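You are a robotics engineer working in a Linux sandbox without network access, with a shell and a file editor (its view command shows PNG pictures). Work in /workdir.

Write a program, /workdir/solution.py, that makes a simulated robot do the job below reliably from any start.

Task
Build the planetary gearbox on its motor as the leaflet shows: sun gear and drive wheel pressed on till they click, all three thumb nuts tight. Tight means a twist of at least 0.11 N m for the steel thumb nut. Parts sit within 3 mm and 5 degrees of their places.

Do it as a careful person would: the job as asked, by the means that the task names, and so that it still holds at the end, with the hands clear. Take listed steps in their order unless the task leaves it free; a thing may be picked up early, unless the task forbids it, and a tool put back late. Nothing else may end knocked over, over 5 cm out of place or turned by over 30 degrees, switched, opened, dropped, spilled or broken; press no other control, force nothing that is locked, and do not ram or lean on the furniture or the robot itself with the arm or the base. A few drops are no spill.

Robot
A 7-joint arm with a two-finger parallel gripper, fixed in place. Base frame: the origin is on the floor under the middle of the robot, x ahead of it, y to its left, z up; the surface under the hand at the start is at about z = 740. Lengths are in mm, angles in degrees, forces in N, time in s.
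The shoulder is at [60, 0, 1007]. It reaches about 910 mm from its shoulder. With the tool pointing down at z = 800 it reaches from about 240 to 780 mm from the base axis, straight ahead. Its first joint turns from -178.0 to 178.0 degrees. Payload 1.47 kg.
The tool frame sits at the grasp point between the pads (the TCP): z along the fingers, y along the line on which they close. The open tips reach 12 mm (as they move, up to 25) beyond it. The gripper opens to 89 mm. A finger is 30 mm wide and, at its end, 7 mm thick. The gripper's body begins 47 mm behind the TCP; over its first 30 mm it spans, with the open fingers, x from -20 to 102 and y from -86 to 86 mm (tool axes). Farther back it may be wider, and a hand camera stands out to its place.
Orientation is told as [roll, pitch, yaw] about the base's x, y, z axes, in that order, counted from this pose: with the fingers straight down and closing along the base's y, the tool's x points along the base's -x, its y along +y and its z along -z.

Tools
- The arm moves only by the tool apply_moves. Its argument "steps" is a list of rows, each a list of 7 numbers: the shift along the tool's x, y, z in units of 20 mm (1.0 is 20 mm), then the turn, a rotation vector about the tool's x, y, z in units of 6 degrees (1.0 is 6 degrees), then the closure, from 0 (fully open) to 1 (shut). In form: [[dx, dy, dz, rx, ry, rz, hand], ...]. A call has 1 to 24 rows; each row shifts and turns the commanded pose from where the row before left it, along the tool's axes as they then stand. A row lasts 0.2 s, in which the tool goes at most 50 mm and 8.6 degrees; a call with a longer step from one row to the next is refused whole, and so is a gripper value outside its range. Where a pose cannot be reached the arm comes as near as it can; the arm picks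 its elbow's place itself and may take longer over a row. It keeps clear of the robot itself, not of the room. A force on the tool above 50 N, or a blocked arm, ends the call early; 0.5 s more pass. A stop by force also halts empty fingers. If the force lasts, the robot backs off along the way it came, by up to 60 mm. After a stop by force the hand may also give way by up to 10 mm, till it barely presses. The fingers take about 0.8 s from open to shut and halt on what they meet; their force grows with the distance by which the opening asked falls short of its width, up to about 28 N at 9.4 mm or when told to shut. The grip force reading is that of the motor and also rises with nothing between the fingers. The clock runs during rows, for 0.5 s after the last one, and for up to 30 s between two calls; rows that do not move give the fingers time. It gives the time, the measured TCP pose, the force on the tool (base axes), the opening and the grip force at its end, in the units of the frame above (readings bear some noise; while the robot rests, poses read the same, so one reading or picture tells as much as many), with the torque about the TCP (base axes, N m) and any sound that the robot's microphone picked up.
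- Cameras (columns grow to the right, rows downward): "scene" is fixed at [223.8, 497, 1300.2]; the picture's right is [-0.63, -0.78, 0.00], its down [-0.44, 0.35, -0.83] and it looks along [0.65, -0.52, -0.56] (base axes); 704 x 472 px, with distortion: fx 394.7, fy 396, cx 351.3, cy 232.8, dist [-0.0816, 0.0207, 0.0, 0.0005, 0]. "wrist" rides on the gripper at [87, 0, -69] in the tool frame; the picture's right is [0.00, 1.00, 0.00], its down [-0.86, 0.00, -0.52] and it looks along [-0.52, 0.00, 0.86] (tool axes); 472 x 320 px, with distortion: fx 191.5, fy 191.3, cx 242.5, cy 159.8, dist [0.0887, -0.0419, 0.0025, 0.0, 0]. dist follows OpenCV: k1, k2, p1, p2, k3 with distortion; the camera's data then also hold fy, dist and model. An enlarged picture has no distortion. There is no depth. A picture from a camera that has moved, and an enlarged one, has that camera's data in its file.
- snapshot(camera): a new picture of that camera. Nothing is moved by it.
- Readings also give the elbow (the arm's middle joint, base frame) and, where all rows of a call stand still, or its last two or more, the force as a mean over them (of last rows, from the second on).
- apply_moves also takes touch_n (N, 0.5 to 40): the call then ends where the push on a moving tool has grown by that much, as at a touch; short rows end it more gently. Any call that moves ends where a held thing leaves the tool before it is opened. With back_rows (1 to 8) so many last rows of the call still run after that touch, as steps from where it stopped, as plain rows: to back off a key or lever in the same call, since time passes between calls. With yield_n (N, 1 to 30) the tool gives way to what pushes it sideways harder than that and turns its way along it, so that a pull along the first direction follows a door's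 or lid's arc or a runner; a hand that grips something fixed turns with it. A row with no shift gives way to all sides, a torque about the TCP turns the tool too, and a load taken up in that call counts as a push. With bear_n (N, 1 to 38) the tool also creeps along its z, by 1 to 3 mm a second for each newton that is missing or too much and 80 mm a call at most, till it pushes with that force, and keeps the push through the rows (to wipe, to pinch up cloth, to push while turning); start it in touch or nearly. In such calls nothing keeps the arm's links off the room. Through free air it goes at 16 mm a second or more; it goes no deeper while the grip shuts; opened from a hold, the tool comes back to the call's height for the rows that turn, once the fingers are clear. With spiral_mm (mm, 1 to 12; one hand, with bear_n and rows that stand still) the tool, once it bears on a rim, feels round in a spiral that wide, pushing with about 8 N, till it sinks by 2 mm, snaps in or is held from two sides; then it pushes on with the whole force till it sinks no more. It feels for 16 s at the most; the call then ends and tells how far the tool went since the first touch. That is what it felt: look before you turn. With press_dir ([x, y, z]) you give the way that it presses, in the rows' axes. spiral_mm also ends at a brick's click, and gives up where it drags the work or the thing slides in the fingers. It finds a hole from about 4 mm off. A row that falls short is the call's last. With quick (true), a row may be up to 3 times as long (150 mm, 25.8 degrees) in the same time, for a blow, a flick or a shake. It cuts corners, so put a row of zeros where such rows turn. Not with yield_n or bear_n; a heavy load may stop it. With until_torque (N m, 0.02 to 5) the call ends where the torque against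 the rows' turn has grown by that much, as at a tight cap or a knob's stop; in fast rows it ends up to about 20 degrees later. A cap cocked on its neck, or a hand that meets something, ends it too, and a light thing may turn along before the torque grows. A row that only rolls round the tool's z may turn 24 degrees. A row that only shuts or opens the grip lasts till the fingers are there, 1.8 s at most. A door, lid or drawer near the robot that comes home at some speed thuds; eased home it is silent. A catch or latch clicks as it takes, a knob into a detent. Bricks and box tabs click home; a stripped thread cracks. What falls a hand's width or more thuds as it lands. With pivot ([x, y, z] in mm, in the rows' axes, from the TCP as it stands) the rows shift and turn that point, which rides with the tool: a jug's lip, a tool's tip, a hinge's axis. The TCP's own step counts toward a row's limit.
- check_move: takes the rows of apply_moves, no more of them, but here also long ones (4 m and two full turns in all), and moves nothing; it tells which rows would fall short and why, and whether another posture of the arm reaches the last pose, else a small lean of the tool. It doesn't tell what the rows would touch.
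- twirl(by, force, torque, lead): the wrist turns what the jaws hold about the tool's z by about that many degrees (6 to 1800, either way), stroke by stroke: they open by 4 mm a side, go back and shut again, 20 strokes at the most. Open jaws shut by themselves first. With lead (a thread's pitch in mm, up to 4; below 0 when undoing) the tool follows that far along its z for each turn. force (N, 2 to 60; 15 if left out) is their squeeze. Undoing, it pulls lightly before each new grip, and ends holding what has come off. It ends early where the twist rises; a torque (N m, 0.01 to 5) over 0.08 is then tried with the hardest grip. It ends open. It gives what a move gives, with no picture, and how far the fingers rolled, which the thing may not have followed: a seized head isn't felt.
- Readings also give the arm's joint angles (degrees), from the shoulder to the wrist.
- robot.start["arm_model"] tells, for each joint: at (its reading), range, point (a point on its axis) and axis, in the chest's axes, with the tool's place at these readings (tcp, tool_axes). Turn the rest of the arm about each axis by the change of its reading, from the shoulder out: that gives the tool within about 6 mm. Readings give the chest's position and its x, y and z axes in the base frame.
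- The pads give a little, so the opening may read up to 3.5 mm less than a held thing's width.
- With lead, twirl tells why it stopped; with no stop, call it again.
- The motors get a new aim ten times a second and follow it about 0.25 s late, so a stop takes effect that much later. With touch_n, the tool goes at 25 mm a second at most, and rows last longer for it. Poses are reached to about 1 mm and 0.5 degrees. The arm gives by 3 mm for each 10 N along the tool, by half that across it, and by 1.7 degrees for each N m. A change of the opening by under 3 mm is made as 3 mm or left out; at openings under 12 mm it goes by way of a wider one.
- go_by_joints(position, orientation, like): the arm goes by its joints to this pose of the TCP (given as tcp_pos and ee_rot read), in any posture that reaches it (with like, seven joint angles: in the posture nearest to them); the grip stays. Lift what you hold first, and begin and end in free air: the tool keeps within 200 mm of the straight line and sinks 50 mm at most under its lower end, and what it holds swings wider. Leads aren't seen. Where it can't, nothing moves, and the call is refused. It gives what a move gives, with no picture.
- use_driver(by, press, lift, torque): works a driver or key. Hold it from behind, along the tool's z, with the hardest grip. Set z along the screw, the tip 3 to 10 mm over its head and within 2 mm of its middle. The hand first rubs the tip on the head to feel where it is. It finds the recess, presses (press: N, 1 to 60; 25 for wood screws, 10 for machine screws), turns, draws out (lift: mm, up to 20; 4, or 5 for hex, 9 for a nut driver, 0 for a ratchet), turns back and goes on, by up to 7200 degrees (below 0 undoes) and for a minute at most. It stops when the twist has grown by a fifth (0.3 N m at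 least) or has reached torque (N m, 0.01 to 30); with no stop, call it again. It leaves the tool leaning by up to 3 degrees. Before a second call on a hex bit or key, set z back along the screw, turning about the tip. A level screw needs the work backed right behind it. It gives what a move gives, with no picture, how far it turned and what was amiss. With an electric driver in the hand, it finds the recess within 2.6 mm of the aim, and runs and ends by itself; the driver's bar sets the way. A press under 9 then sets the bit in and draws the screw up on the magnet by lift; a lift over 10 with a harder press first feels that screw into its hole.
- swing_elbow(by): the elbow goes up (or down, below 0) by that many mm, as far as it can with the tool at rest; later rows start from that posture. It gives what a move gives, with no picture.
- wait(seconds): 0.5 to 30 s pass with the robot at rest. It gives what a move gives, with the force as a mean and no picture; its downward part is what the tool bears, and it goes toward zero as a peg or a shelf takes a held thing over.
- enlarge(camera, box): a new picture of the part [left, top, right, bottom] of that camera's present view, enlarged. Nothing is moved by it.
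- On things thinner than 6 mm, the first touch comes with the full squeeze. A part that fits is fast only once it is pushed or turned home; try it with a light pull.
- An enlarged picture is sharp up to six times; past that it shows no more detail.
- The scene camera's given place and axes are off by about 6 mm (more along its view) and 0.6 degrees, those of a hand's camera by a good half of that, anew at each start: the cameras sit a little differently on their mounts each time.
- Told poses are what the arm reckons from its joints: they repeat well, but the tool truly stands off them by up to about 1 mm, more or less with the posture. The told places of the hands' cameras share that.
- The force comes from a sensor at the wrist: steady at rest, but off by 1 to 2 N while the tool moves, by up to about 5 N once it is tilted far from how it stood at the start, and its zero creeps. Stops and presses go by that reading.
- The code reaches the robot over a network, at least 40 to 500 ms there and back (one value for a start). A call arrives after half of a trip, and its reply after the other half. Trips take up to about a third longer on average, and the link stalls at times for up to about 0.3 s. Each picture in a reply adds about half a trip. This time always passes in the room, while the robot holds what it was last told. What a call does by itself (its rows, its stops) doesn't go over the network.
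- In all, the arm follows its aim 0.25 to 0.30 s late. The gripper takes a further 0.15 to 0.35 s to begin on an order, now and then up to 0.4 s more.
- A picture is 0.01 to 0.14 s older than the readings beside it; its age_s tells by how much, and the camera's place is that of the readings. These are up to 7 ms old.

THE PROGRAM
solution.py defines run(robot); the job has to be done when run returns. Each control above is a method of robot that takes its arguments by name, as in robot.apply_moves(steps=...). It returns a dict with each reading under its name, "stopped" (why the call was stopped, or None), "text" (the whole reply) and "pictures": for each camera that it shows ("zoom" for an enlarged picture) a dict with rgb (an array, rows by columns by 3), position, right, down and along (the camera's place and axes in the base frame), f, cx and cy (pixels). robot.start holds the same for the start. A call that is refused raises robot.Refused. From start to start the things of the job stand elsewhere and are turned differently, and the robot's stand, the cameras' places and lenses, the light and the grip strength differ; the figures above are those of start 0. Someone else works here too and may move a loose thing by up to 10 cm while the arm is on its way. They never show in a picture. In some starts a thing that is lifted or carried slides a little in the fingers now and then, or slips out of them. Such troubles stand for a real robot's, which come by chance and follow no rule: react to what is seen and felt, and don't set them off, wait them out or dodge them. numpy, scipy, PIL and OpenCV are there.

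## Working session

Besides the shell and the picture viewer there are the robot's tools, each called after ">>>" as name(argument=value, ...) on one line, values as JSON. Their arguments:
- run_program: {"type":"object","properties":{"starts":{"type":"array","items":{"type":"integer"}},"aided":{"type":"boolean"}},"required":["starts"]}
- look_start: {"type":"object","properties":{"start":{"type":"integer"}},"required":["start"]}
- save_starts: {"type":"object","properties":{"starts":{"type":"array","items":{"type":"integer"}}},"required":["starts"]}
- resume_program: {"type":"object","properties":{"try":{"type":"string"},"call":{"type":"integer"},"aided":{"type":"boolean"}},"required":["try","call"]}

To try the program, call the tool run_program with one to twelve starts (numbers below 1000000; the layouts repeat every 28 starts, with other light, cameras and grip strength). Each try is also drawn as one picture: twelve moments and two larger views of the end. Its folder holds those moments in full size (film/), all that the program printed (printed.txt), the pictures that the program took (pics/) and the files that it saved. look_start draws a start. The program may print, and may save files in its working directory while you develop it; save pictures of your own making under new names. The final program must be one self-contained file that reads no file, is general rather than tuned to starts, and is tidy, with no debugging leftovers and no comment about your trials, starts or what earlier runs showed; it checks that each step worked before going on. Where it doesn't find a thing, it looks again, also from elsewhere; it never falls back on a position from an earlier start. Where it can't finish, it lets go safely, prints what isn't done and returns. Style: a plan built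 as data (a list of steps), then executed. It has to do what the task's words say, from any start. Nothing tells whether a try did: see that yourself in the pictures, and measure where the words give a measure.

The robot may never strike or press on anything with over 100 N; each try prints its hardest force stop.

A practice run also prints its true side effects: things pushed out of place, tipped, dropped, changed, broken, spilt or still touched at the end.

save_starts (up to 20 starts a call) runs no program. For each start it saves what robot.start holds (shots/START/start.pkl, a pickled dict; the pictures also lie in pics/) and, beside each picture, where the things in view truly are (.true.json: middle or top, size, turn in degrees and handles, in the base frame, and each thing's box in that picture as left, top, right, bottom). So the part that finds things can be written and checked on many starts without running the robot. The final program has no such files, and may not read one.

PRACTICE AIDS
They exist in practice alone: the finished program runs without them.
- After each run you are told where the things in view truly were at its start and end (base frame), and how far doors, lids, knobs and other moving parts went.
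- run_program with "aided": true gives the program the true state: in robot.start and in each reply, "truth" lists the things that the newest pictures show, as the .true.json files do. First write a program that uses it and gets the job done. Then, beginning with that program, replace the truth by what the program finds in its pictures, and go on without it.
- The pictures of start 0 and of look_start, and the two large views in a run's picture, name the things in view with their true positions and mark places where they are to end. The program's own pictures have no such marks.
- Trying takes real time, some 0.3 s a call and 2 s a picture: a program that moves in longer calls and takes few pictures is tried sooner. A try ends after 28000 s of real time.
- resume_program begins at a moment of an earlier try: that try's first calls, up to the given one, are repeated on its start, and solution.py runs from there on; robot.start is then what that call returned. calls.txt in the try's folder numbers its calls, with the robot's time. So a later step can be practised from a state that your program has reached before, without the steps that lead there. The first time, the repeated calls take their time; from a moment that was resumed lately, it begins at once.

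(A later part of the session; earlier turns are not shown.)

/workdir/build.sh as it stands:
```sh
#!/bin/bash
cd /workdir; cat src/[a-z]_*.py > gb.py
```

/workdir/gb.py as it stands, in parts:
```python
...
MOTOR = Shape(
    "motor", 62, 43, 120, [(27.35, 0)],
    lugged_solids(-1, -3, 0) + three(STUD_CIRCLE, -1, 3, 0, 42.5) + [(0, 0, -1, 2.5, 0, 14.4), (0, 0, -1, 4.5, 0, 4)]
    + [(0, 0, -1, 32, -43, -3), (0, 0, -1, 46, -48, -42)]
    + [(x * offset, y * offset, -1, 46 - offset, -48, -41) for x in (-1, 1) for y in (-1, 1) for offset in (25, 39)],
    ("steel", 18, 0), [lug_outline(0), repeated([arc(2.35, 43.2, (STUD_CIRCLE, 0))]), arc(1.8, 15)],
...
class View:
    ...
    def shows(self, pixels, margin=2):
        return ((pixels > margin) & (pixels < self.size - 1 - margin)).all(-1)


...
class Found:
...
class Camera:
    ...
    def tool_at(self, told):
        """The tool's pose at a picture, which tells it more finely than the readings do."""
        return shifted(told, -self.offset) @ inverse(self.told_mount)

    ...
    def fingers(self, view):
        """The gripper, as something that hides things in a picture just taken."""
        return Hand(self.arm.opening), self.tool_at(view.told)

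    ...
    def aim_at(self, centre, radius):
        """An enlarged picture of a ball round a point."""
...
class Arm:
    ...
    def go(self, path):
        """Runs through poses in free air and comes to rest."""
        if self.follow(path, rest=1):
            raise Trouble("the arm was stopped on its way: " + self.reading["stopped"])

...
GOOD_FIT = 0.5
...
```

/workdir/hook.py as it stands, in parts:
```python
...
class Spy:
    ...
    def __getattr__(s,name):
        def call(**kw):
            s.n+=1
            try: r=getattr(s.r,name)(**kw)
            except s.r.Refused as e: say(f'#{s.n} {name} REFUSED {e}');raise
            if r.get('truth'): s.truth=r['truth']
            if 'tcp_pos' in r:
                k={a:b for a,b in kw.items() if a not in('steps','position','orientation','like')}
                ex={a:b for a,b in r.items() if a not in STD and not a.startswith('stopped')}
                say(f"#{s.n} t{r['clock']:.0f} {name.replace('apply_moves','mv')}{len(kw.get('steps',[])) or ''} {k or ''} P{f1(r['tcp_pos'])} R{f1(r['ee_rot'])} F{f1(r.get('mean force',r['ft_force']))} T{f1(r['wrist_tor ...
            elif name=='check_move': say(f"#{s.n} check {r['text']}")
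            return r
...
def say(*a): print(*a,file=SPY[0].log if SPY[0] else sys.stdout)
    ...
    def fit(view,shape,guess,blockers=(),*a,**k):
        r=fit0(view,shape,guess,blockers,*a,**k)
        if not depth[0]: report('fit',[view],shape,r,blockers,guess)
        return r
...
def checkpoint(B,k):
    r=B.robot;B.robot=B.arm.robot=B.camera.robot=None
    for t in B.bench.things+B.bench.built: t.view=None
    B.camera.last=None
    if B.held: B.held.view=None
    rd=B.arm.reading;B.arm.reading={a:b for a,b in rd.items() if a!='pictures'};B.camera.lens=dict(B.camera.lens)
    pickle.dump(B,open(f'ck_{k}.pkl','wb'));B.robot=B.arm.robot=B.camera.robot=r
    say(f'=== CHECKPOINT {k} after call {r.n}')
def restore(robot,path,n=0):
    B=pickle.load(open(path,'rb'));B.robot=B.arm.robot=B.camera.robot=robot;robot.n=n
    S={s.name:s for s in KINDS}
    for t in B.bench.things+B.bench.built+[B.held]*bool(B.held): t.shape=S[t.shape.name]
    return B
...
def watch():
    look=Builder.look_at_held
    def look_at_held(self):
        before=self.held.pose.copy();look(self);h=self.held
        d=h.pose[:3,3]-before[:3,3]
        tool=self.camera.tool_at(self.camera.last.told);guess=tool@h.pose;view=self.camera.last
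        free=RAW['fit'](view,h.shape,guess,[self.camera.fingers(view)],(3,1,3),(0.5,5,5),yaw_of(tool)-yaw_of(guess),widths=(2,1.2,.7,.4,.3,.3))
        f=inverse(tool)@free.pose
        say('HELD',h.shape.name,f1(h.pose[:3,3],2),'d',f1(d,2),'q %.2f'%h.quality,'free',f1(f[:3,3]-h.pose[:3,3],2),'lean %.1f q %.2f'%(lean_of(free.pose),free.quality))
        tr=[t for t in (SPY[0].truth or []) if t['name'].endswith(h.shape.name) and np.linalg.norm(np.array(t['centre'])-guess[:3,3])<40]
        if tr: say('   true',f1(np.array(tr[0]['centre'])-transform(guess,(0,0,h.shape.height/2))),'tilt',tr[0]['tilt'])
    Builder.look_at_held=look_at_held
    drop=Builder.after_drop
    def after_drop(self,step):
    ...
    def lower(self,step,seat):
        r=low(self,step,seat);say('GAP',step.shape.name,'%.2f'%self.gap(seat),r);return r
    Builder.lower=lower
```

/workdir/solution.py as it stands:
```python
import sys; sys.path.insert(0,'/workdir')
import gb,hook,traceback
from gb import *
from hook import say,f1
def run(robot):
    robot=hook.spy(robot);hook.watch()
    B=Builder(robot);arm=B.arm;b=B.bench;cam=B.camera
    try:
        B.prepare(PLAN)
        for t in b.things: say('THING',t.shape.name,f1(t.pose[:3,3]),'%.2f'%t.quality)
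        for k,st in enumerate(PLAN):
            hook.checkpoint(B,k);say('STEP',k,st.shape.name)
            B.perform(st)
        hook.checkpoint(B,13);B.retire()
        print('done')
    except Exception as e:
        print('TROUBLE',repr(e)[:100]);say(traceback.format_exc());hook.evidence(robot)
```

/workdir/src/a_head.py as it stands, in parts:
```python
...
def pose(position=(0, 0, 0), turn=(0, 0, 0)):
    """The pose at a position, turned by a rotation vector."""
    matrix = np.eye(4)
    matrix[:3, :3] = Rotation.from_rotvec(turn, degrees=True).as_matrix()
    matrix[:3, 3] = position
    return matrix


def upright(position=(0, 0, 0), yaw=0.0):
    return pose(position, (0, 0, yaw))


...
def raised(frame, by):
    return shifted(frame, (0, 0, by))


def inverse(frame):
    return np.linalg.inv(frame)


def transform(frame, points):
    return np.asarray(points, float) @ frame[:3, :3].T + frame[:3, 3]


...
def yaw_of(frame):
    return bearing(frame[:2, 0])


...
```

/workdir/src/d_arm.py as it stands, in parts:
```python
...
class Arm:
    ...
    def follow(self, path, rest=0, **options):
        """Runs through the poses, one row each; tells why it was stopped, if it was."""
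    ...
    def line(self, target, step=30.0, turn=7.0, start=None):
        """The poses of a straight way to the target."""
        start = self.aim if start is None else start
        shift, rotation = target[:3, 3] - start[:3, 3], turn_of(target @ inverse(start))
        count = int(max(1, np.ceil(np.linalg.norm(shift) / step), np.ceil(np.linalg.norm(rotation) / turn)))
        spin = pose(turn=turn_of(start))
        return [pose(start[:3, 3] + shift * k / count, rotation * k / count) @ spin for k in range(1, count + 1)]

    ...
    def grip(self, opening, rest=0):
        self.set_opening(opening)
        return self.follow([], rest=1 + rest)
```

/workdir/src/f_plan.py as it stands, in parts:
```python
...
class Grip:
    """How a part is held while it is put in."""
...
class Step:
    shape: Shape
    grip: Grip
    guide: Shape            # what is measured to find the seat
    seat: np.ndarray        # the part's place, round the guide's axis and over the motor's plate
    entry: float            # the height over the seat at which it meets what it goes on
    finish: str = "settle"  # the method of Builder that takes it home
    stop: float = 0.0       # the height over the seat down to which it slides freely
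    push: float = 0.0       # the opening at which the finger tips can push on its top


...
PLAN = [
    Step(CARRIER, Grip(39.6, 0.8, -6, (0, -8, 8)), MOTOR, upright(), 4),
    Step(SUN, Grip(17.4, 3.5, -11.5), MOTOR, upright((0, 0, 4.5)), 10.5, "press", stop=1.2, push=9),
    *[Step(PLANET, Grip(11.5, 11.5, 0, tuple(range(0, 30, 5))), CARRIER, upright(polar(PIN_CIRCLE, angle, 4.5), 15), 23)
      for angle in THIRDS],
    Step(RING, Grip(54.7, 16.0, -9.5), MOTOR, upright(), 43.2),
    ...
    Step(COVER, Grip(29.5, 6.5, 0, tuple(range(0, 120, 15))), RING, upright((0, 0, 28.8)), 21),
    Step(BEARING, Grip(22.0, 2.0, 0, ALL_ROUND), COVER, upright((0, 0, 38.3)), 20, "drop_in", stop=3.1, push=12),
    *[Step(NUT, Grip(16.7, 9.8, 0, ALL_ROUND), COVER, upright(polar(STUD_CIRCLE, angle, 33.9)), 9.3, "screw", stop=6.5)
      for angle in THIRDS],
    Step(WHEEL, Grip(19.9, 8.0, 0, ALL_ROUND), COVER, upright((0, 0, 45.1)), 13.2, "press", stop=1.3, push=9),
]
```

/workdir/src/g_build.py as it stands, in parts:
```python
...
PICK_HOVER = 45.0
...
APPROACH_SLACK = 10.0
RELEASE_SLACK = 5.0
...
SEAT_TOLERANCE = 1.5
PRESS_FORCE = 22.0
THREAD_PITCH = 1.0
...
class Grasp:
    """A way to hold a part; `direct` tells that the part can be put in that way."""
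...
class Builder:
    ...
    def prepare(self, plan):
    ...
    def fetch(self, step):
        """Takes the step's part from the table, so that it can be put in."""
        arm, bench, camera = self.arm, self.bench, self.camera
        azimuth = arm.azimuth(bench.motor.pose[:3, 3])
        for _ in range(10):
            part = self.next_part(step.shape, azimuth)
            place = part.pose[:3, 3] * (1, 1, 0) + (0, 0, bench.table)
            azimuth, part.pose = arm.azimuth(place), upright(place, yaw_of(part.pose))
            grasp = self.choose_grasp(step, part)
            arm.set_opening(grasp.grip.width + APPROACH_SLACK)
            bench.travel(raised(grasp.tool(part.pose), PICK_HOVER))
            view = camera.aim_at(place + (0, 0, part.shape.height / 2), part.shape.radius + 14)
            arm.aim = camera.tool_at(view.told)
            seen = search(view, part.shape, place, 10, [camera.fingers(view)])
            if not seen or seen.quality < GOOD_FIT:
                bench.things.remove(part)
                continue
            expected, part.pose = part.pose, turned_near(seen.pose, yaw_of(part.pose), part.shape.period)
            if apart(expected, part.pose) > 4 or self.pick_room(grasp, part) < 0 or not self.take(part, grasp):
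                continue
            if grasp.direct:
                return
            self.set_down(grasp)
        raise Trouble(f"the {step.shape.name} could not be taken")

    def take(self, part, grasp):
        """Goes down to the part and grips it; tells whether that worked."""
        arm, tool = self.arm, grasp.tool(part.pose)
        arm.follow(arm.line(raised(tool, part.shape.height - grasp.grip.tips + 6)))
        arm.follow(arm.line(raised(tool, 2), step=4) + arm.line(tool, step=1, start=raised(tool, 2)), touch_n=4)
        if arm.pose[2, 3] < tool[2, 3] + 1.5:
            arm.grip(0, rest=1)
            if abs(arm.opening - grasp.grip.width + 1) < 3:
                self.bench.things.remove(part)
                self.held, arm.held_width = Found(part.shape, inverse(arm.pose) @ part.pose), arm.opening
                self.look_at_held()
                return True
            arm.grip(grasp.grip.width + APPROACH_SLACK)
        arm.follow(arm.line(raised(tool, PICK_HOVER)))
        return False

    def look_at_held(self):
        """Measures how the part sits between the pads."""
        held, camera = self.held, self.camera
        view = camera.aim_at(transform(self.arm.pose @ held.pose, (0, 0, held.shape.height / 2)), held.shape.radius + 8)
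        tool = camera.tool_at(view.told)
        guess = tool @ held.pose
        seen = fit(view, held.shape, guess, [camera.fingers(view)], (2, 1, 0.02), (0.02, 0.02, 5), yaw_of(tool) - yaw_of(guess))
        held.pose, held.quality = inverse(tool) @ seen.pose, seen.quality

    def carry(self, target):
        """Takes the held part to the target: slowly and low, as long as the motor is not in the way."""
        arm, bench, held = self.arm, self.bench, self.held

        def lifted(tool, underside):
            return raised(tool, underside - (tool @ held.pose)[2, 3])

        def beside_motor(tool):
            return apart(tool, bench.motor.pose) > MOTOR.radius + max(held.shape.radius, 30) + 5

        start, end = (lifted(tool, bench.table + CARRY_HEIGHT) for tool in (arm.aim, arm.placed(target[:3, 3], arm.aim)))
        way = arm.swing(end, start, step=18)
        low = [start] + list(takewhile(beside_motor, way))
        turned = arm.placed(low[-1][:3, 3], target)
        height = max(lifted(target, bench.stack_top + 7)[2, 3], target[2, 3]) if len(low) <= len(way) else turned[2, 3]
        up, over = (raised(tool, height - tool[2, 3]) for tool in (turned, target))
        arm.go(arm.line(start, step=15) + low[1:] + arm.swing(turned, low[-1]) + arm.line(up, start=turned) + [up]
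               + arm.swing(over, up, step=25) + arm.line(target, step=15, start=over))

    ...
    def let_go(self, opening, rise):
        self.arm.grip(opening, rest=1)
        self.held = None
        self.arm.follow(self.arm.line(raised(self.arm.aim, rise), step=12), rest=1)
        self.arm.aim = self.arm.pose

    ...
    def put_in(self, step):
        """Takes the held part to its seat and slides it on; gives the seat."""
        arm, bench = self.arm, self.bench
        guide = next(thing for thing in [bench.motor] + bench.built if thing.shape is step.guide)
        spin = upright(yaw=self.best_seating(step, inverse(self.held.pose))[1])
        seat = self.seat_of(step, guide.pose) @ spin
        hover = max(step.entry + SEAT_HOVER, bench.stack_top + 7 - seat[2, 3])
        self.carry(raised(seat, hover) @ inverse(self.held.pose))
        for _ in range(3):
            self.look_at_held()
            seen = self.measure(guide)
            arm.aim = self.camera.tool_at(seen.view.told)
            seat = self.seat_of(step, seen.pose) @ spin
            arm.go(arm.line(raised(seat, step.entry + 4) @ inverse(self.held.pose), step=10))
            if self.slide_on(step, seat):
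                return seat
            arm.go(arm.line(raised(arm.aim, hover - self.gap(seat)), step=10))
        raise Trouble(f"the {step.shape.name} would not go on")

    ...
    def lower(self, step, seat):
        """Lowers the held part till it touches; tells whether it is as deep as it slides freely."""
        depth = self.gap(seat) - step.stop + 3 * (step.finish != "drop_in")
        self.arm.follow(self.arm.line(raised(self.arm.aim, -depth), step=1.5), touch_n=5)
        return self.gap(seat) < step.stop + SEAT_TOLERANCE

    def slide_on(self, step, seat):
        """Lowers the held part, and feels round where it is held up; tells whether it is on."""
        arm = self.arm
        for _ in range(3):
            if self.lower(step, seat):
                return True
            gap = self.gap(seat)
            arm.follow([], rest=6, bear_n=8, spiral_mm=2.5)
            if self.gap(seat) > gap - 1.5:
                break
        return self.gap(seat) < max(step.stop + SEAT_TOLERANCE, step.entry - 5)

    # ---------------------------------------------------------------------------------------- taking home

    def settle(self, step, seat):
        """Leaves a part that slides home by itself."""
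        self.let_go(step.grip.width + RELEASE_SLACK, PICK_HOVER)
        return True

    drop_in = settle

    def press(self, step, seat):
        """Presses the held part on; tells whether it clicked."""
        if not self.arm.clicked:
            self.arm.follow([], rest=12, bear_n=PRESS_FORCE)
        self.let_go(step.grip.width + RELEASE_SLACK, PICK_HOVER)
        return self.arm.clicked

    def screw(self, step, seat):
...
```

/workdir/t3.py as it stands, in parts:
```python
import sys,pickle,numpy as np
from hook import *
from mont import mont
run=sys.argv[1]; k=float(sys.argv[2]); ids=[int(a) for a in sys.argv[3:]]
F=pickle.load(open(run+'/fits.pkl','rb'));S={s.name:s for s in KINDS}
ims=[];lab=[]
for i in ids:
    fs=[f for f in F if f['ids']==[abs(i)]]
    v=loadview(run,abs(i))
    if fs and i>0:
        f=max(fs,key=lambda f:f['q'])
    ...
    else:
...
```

```bash
cd /workdir; sed -n '/#106/,/#125/p' runs/014_start142/log.txt | grep -i "search\|fit" | cut -c1-200 | head -5; python3 t3.py runs/014_start142 1.0 97 -104; python3 - <<'E'
def sub(path,old,new,count=1):
    s=open(path).read()
    assert old in s,(path,old)
    open(path,'w').write(s.replace(old,new,count))
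sub('src/f_plan.py','''    push: float = 0.0       # the opening at which the finger tips can push on its top
''','''    push: Grip = None       # how the finger tips push on its top
''')
sub('src/f_plan.py','Grip(17.4, 3.5, -11.5), MOTOR, upright((0, 0, 4.5)), 10.5, "press", stop=1.2, push=9)','Grip(17.4, 2.0, -11.5), MOTOR, upright((0, 0, 4.5)), 10.5, "press", 1.2, Grip(7.5, 10, -10))')
sub('src/f_plan.py','"drop_in", stop=3.1, push=12)','"drop_in", 3.1, Grip(12, 7))')
sub('src/f_plan.py','"screw", stop=6.5)','"screw", 6.5)')
sub('src/f_plan.py','"press", stop=1.3, push=9)','"press", 1.3, Grip(7.5, 17))')
sub('src/f_plan.py','Grip(39.6, 0.8,','Grip(39.6, 1.0,')
sub('src/g_build.py','PRESS_FORCE = 22.0','PRESS_FORCES = (24.0, 34.0)')
sub('src/g_build.py','''        if not self.arm.clicked:
            self.arm.follow([], rest=12, bear_n=PRESS_FORCE)
        self.let_go(step.grip.width + RELEASE_SLACK, PICK_HOVER)
        return self.arm.clicked
''','''        arm = self.arm
        self.let_go(step.grip.width + RELEASE_SLACK, step.shape.height + 5)
        for force in PRESS_FORCES:
            if not arm.clicked:
                self.push(step, seat, force)
        arm.go(arm.line(raised(arm.aim, PICK_HOVER - step.shape.height - 5)))
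        return arm.clicked

    def push(self, step, seat, force):
        """Pushes on the part's top with the finger tips."""
        arm = self.arm
        tool = Grasp(step.push, yaw_of(arm.aim) - yaw_of(seat)).tool(seat)
        arm.grip(step.push.width)
        arm.go(arm.line(raised(tool, step.stop + 5), step=10))
        arm.follow(arm.line(raised(tool, -3), step=1.5), touch_n=4)
        arm.follow([], rest=12, bear_n=force)
        arm.follow(arm.line(raised(arm.aim, 0.7 * force + 8), step=8), rest=1)
        arm.aim = arm.pose
''')
sub('src/g_build.py','"""Presses the held part on; tells whether it clicked."""','"""Lets go of the part and presses it on; tells whether it clicked."""')
sub('src/g_build.py','''        for _ in range(3):
            if self.lower(step, seat):
                return True
            gap = self.gap(seat)
            arm.follow([], rest=6, bear_n=8, spiral_mm=2.5)
            if self.gap(seat) > gap - 1.5:
                break
        return self.gap(seat) < max(step.stop + SEAT_TOLERANCE, step.entry - 5)
''','''        deep = step.stop + SEAT_TOLERANCE
        for _ in range(3):
            if self.lower(step, seat) < deep:
                break
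            gap = self.gap(seat)
            arm.follow([], rest=6, bear_n=8, spiral_mm=2.5)
            if not deep < self.gap(seat) < gap - 1.5:
                break
        return self.gap(seat) < max(deep, step.entry - 5)
''')
sub('src/g_build.py','''        """Lowers the held part till it touches; tells whether it is as deep as it slides freely."""''','''        """Lowers the held part till it touches; gives the gap that is left."""''')
sub('src/g_build.py','''        return self.gap(seat) < step.stop + SEAT_TOLERANCE

    def slide_on''','''        return self.gap(seat)

    def slide_on''')
s=open('src/g_build.py').read()
a=s.index('    def take(self, part, grasp):');b=s.index('    def look_at_held(self):')
s=s[:a]+'''    def take(self, part, grasp):
        """Goes down to the part and grips it; tells whether that worked."""
        arm, tool = self.arm, grasp.tool(part.pose)
        arm.follow(arm.line(raised(tool, 2), step=5) + arm.line(tool, step=1, start=raised(tool, 2)), touch_n=4)
        self.held = Found(part.shape, inverse(arm.pose) @ part.pose)
        if arm.pose[2, 3] < tool[2, 3] + 1.5 and self.look_at_held() > GOOD_FIT:
            arm.grip(0, rest=1)
            if abs(arm.opening - grasp.grip.width + 1) < 3:
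                arm.held_width = arm.opening
                self.look_at_held()
                return True
        self.let_go(grasp.grip.width + APPROACH_SLACK, PICK_HOVER)
        return False

'''+s[b:]
open('src/g_build.py','w').write(s)
sub('src/g_build.py','''                continue
            if grasp.direct:''','''                continue
            bench.things.remove(part)
            if grasp.direct:''')
sub('src/g_build.py','''        """Measures how the part sits between the pads."""''','''        """Measures how the part sits between the pads; tells how well it shows."""''')
sub('src/g_build.py','''        held.pose, held.quality = inverse(tool) @ seen.pose, seen.quality
''','''        held.pose = inverse(tool) @ seen.pose
        return seen.quality
''')
sub('hook.py',"before=self.held.pose.copy();look(self);h=self.held","before=self.held.pose.copy();q=look(self);h=self.held;h.quality=q")
sub('hook.py',"""'tilt',tr[0]['tilt'])
""","""'tilt',tr[0]['tilt'])
        return q
""")
sub('hook.py',"say('GAP',step.shape.name,'%.2f'%self.gap(seat),r)","say('GAP',step.shape.name,'%.2f'%r)")
sub('hook.py',"and not a.startswith('stopped')}","and not a.startswith('stop')}")
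E
./build.sh; grep CHECKPOINT runs/014_start141/log.txt
cat > resume.py <<'E'
import sys
run,k=sys.argv[1],int(sys.argv[2]);last=int(sys.argv[3]) if len(sys.argv)>3 else 13
n=[int(l.split()[-1]) for l in open(f'/workdir/runs/{run}/log.txt') if l.startswith(f'=== CHECKPOINT {k} ')][0]
s=open('/workdir/dev_run.py').read()
s=s.replace("B=Builder(robot)",f"B=hook.restore(robot,'/workdir/runs/{run}/ck_{k}.pkl',{n})").replace("B.prepare(PLAN)","pass").replace("enumerate(PLAN)",f"list(enumerate(PLAN))[{k}:{last}]")
open('/workdir/solution.py','w').write(s);print(run,n)
E
cp solution.py dev_run.py; python3 resume.py 014_start141 1
```

```text
   search planet carrier v[113] [408.68 45.39 740.37] yaw 24.2 lean 0.0 q 0.87
   search planet carrier v[115] [409.16 45.61 740.42] yaw 24.1 lean 0.0 q 0.88
   search planet carrier v[122] [410.76 47.25 740.42] yaw 21.1 lean 0.0 q 0.87
=== CHECKPOINT 0 after call 87
=== CHECKPOINT 1 after call 103
014_start141 103
```

View /workdir/tmp/o.png

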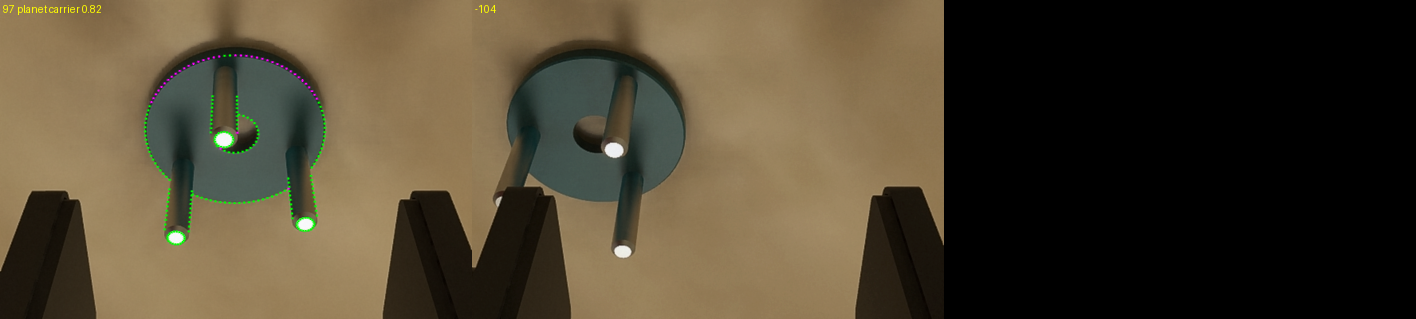

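```bash
cd /workdir; cat > ed.py <<'E'
def sub(path,old,new,count=1):
    path='/workdir/'+path
    s=open(path).read()
    assert old in s,(path,old)
    open(path,'w').write(s.replace(old,new,count))
def between(path,a,b,new):
    path='/workdir/'+path
    s=open(path).read();i=s.index(a);j=s.index(b,i) if b else len(s)
    open(path,'w').write(s[:i]+new+s[j:])
E
python3 - <<'E'
from ed import *
sub('src/f_plan.py','Grip(39.6, 1.0,','Grip(39.6, 0.3,')
between('src/g_build.py','    def take(self, part, grasp):','    def look_at_held(self):','''    def take(self, part, grasp):
        """Goes down to the part and grips it; tells whether that worked."""
        arm, tool = self.arm, grasp.tool(part.pose)
        way = arm.line(raised(tool, 2), step=5) + arm.line(tool, step=1, start=raised(tool, 2))
        if not arm.follow(way, touch_n=4) and arm.pose[2, 3] > tool[2, 3] + 0.3:
            arm.follow(arm.line(raised(arm.aim, tool[2, 3] - arm.pose[2, 3]), step=0.5), touch_n=4)
        if arm.pose[2, 3] < tool[2, 3] + 1.5 and self.look_at_held(part) > GOOD_FIT:
            arm.grip(0, rest=1)
            if abs(arm.opening - grasp.grip.width + 1) < 3:
                arm.held_width = arm.opening
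                self.look_at_held(part)
                return True
        self.let_go(grasp.grip.width + APPROACH_SLACK, PICK_HOVER)
        return False

''')
between('src/g_build.py','    def look_at_held(self):','    def carry(','''    def look_at_held(self, standing=None):
        """Measures how the part sits between the pads, and tells how well it shows.

        `standing` is the part as it was seen before, if it has not been lifted since.
        """
        if standing:
            self.held = Found(standing.shape, inverse(self.arm.pose) @ standing.pose)
        held, camera = self.held, self.camera
        view = camera.aim_at(transform(self.arm.pose @ held.pose, (0, 0, held.shape.height / 2)), held.shape.radius + 8)
        tool = camera.tool_at(view.told)
        guess = standing.pose if standing else tool @ held.pose
        seen = fit(view, held.shape, guess, [camera.fingers(view)], (2, 1.5, 0.02), (0.02, 0.02, 5), yaw_of(tool) - yaw_of(guess))
        held.pose = inverse(tool) @ seen.pose
        return seen.quality

''')
sub('hook.py',"def look_at_held(self):\n        before=self.held.pose.copy();q=look(self);","def look_at_held(self,standing=None):\n        before=inverse(self.arm.pose)@standing.pose if standing else self.held.pose.copy();q=look(self,standing);")
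sub('hook.py',"say('HELD',h.shape.name,","say('HELD' if not standing else 'GRIP' if self.arm.held_width else 'OPEN',h.shape.name,")
E
./build.sh; python3 resume.py 014_start141 1
```

```text
014_start141 103
```

>>> resume_program(try="014_start141", call=103, aided=true)

```text
start 141: the program ran to its end; ended at 784 s after 359 calls; force stops 0; side effects: none; picture: runs/015_start141/film.png
truly, at the start (base frame, mm): planet carrier middle [384.0, 313.0, 754.0], turned 56.0 degrees; planet gear middle [724.0, 21.0, 749.0], turned 135.0 degrees; planet gear middle [696.0, 194.0, 749.0], turned -135.0 degrees; ring gear middle [524.0, 254.0, 754.0], turned -83.0 degrees; output carrier middle [442.0, -95.0, 758.0], turned -98.0 degrees; gearbox cover middle [635.0, -77.0, 747.0], turned 30.0 degrees; output bearing middle [418.0, 25.0, 743.0], turned 31.0 degrees; sun gear middle [507.0, 183.0, 745.0], turned 174.0 degrees; steel thumb nut middle [580.0, 8.0, 748.0], turned -132.0 degrees; steel thumb nut middle [570.0, 351.0, 748.0], turned 156.0 degrees; steel thumb nut middle [671.0, 112.0, 748.0], turned -79.0 degrees; filament drive wheel middle [684.0, -234.0, 749.0], turned -108.0 degrees
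truly, at the end (base frame, mm): ring gear middle [594.0, 94.0, 802.0], turned 150.0 degrees; gearbox cover middle [593.0, 106.0, 824.0], turned 30.0 degrees; output bearing middle [597.0, 100.0, 829.0], turned 2.0 degrees; steel thumb nut middle [579.0, 131.0, 830.0], turned -136.0 degrees; steel thumb nut middle [633.0, 100.0, 830.0], turned 123.0 degrees; steel thumb nut middle [579.0, 69.0, 830.0], turned -84.0 degrees; filament drive wheel middle [597.0, 100.0, 842.0], turned -74.0 degrees; leaflet middle [865.0, 54.0, 873.0], turned -89.0 degrees
DROP ring gear 120
DROP drive wheel 335
done
```

```bash
cd /workdir; L=runs/015_start141/log.txt; grep -E "^(STEP|GAP|DROP)|heard|bear_n|Trouble|Error" $L | cut -c1-190 | head -70
```

```text
STEP 1 sun gear
GAP sun gear 8.93
#115 t128 mv6 {'bear_n': 8, 'spiral_mm': 2.5} P[607.5 100.0 820.7] R[0.5 0.1 179.6] F[-1.1 -0.6 6.2] T[0.01 0.01 0.00] w17.3 g27.5 J3 -5 STOP row 6: it sank and bears again, or is held from 
#121 t138 mv12 {'bear_n': 24.0} P[607.6 99.9 827.1] R[0.0 0.0 179.6] F[-9.9 -2.4 21.1] T[-0.05 0.45 0.01] w7.2 g1.1 J3 -4  {'heard': 'snap'}
STEP 2 planet gear
GAP planet gear -0.09
STEP 3 planet gear
GAP planet gear -0.01
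STEP 4 planet gear
GAP planet gear -0.12
STEP 5 ring gear
DROP ring gear [546.0 208.8 800.6] from motor 120
GAP ring gear 0.34
STEP 6 output carrier
GAP output carrier -0.62
STEP 7 gearbox cover
GAP gearbox cover 0.23
STEP 8 output bearing
GAP output bearing 3.59
STEP 9 steel thumb nut
GAP steel thumb nut 6.49
STEP 10 steel thumb nut
GAP steel thumb nut 6.43
STEP 11 steel thumb nut
GAP steel thumb nut 6.36
STEP 12 drive wheel
DROP drive wheel [684.2 -223.6 784.9] from motor 335
GAP drive wheel 0.80
#457 t776 mv12 {'bear_n': 24.0} P[598.3 99.6 875.0] R[-0.1 0.2 165.0] F[-8.5 -1.8 21.0] T[-0.05 0.42 0.00] w7.2 g0.5 J3 -2  {'heard': 'snap'}
```

```bash
cd /workdir; L=runs/015_start141/log.txt; grep -B2 -A4 "^DROP" $L | grep -v "mv[0-9] " | cut -c1-200; sed -n '/STEP 9/,/STEP 10/p' $L | grep -A60 ^GAP | grep "until_torque\|fit" | cut -c1-200; grep -E "^HELD" $L | cut -c1-140; grep -B1 CHECKPOINT $L | grep fit | cut -c1-140; grep -o "J3 [-0-9]*" $L | sort -k2 -n | sed -n '1p;$p'
```

```text
   true [7.2 1.6 0.2] tilt 0
#180 t244 mv19  P[555.4 211.0 839.2] R[0.1 -0.1 -167.5] F[0.2 -0.1 0.4] T[0.01 0.03 -0.01] w0.7 g2.6 J3 5 STOP row 9: the held thing left the tool 
DROP ring gear [546.0 208.8 800.6] from motor 120
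TRUTH scene [('ring gear', [572.0, 207.0, 755.0], -92.0, 0)]
TRUTH wrist [('ring gear', [572.0, 207.0, 755.0], -92.0, 0)]
--
   true [0.5 0.3 0.1] tilt 0
#414 t723 mv24  P[683.8 -223.1 818.1] R[0.1 0.1 136.0] F[-0.1 -0.7 0.2] T[0.08 0.00 0.01] w0.0 g22.4 J3 -14 STOP row 4: the held thing left the tool 
DROP drive wheel [684.2 -223.6 784.9] from motor 335
TRUTH scene [('filament drive wheel', [687.0, -240.0, 749.0], -110.0, 0)]
TRUTH wrist [('filament drive wheel', [687.0, -240.0, 749.0], -110.0, 0)]
#272 t397 mv9 {'until_torque': 0.07} P[633.1 100.2 863.2] R[0.3 -0.4 39.8] F[4.8 2.5 -1.3] T[0.10 -0.22 0.01] w16.9 g28.1 J3 -39  
#276 t409 mv15 {'until_torque': 0.07} P[632.6 99.9 862.5] R[-0.3 -0.2 40.2] F[4.0 1.4 0.8] T[0.12 -0.04 0.01] w16.9 g27.8 J3 -39  
#280 t419 mv15 {'until_torque': 0.07} P[632.0 99.5 861.6] R[-0.1 0.0 40.1] F[0.1 1.0 0.6] T[0.07 -0.08 -0.01] w16.9 g27.8 J3 -39  
#284 t430 mv15 {'until_torque': 0.07} P[632.0 99.3 861.2] R[-0.2 -0.1 39.9] F[2.1 0.0 2.0] T[0.08 -0.05 -0.02] w16.9 g27.8 J3 -39  
#288 t440 mv15 {'until_torque': 0.07} P[632.0 99.4 859.9] R[-0.2 0.0 39.9] F[-0.6 0.7 0.3] T[0.05 -0.06 -0.02] w16.9 g27.6 J3 -38  
#292 t451 mv15 {'until_torque': 0.07} P[632.0 99.5 859.4] R[-0.2 0.1 39.6] F[0.3 0.2 0.2] T[0.09 -0.05 -0.01] w16.9 g27.9 J3 -39  
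#296 t461 mv15 {'until_torque': 0.07} P[632.2 99.4 858.2] R[0.1 0.1 39.8] F[0.5 0.0 0.4] T[0.09 -0.05 -0.02] w16.9 g27.8 J3 -38  
#300 t471 mv15 {'until_torque': 0.07} P[632.5 99.8 857.4] R[-0.1 -0.2 127.4] F[-0.3 1.3 0.3] T[0.03 0.04 -0.04] w16.9 g27.4 J3 -23 STOP row 13: the torque grew by the amount asked 
#304 t484 mv24 {'until_torque': 0.16} P[632.7 99.8 856.9] R[-0.3 0.1 134.0] F[0.5 1.1 0.8] T[0.08 0.06 -0.04] w16.9 g27.3 J3 -20 STOP row 20: the torque grew by the amount asked 
   fit steel thumb nut v[309] [632.29 99.76 822.90] yaw -15.0 lean 0.0 q 0.87 d[0.19 0.23 0.78] 0.0
HELD sun gear [-11.17 0.08 27.55] d [-0.07 0.09 0.00] q 0.97 free [-1.76 0.02 1.56] lean 0.6 q 0.94
HELD planet gear [-0.19 0.07 36.86] d [0.01 -0.18 0.00] q 0.65 free [-1.05 -0.44 0.61] lean 2.7 q 0.67
HELD planet gear [0.31 0.44 35.68] d [0.01 0.02 0.00] q 0.66 free [-0.65 -0.23 2.22] lean 3.9 q 0.72
HELD planet gear [0.03 -0.43 36.40] d [0.15 -0.01 0.00] q 0.63 free [0.29 0.11 0.88] lean 3.8 q 0.72
HELD ring gear [-9.13 0.20 38.25] d [-0.12 0.37 0.00] q 0.73 free [-0.49 -0.05 0.38] lean 0.4 q 0.66
HELD output carrier [0.62 0.16 48.29] d [-0.05 -0.06 -0.00] q 0.87 free [0.26 0.00 -0.32] lean 1.0 q 0.86
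HELD gearbox cover [0.27 -0.05 32.15] d [0.01 0.00 0.00] q 0.65 free [-0.26 -0.00 0.27] lean 0.6 q 0.65
HELD output bearing [-0.10 0.08 27.18] d [-0.03 -0.00 -0.00] q 1.00 free [0.11 -0.01 -0.11] lean 0.4 q 1.00
HELD steel thumb nut [0.88 0.07 34.98] d [-0.03 -0.04 0.00] q 0.87 free [-0.21 0.02 0.38] lean 1.0 q 0.95
HELD steel thumb nut [0.19 0.01 34.75] d [0.01 -0.07 0.00] q 0.83 free [-0.73 0.04 0.64] lean 0.0 q 0.94
HELD steel thumb nut [0.75 0.07 35.12] d [-0.05 -0.02 0.00] q 0.92 free [-0.28 -0.02 0.45] lean 0.5 q 0.98
HELD drive wheel [-0.01 0.01 33.48] d [-0.17 -0.05 -0.00] q 0.91 free [0.71 -0.04 -0.43] lean 3.0 q 0.93
   fit sun gear v[125] [596.77 99.86 792.46] yaw 89.4 lean 0.0 q 0.96 d[0.08 -0.35 -0.27] -0.5
   fit planet gear v[140] [611.94 100.24 791.85] yaw -13.8 lean 0.0 q 0.71 d[0.06 -0.22 -0.88] 0.2
   fit planet gear v[157] [589.64 112.89 792.63] yaw -75.7 lean 0.0 q 0.81 d[0.34 0.18 -0.09] -2.3
   fit planet gear v[173] [589.68 86.58 791.74] yaw 18.1 lean 0.0 q 0.75 d[0.51 -0.27 -0.98] 4.9
   fit ring gear v[211] [596.19 100.09 788.14] yaw 0.3 lean 0.0 q 0.79 d[-0.36 0.04 -0.09] 0.5
   fit output carrier v[227] [596.88 100.00 810.24] yaw 121.1 lean 0.0 q 0.94 d[-0.17 0.09 -0.48] 0.1
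   fit gearbox cover v[243] [597.01 100.21 817.42] yaw 0.6 lean 0.0 q 0.62 d[0.41 -0.07 0.39] -0.1
   fit output bearing v[258] [596.85 99.70 826.27] yaw -29.5 lean 0.0 q 0.91 d[0.15 -0.26 -0.25] -0.0
   fit steel thumb nut v[309] [632.29 99.76 822.90] yaw -15.0 lean 0.0 q 0.87 d[0.19 0.23 0.78] 0.0
   fit steel thumb nut v[358] [579.32 130.56 822.90] yaw 14.7 lean 0.0 q 0.82 d[-0.05 -0.21 0.78] -0.0
   fit steel thumb nut v[407] [579.36 69.14 822.75] yaw 14.8 lean 0.0 q 0.88 d[0.02 0.10 0.63] 0.0
   fit drive wheel v[461] [597.10 99.68 833.61] yaw 29.7 lean 0.0 q 0.90 d[0.01 -0.02 0.28] -0.0
J3 -39
J3 16
```

```bash
cd /workdir; cp dev_run.py solution.py
```

```text
(no output)
```

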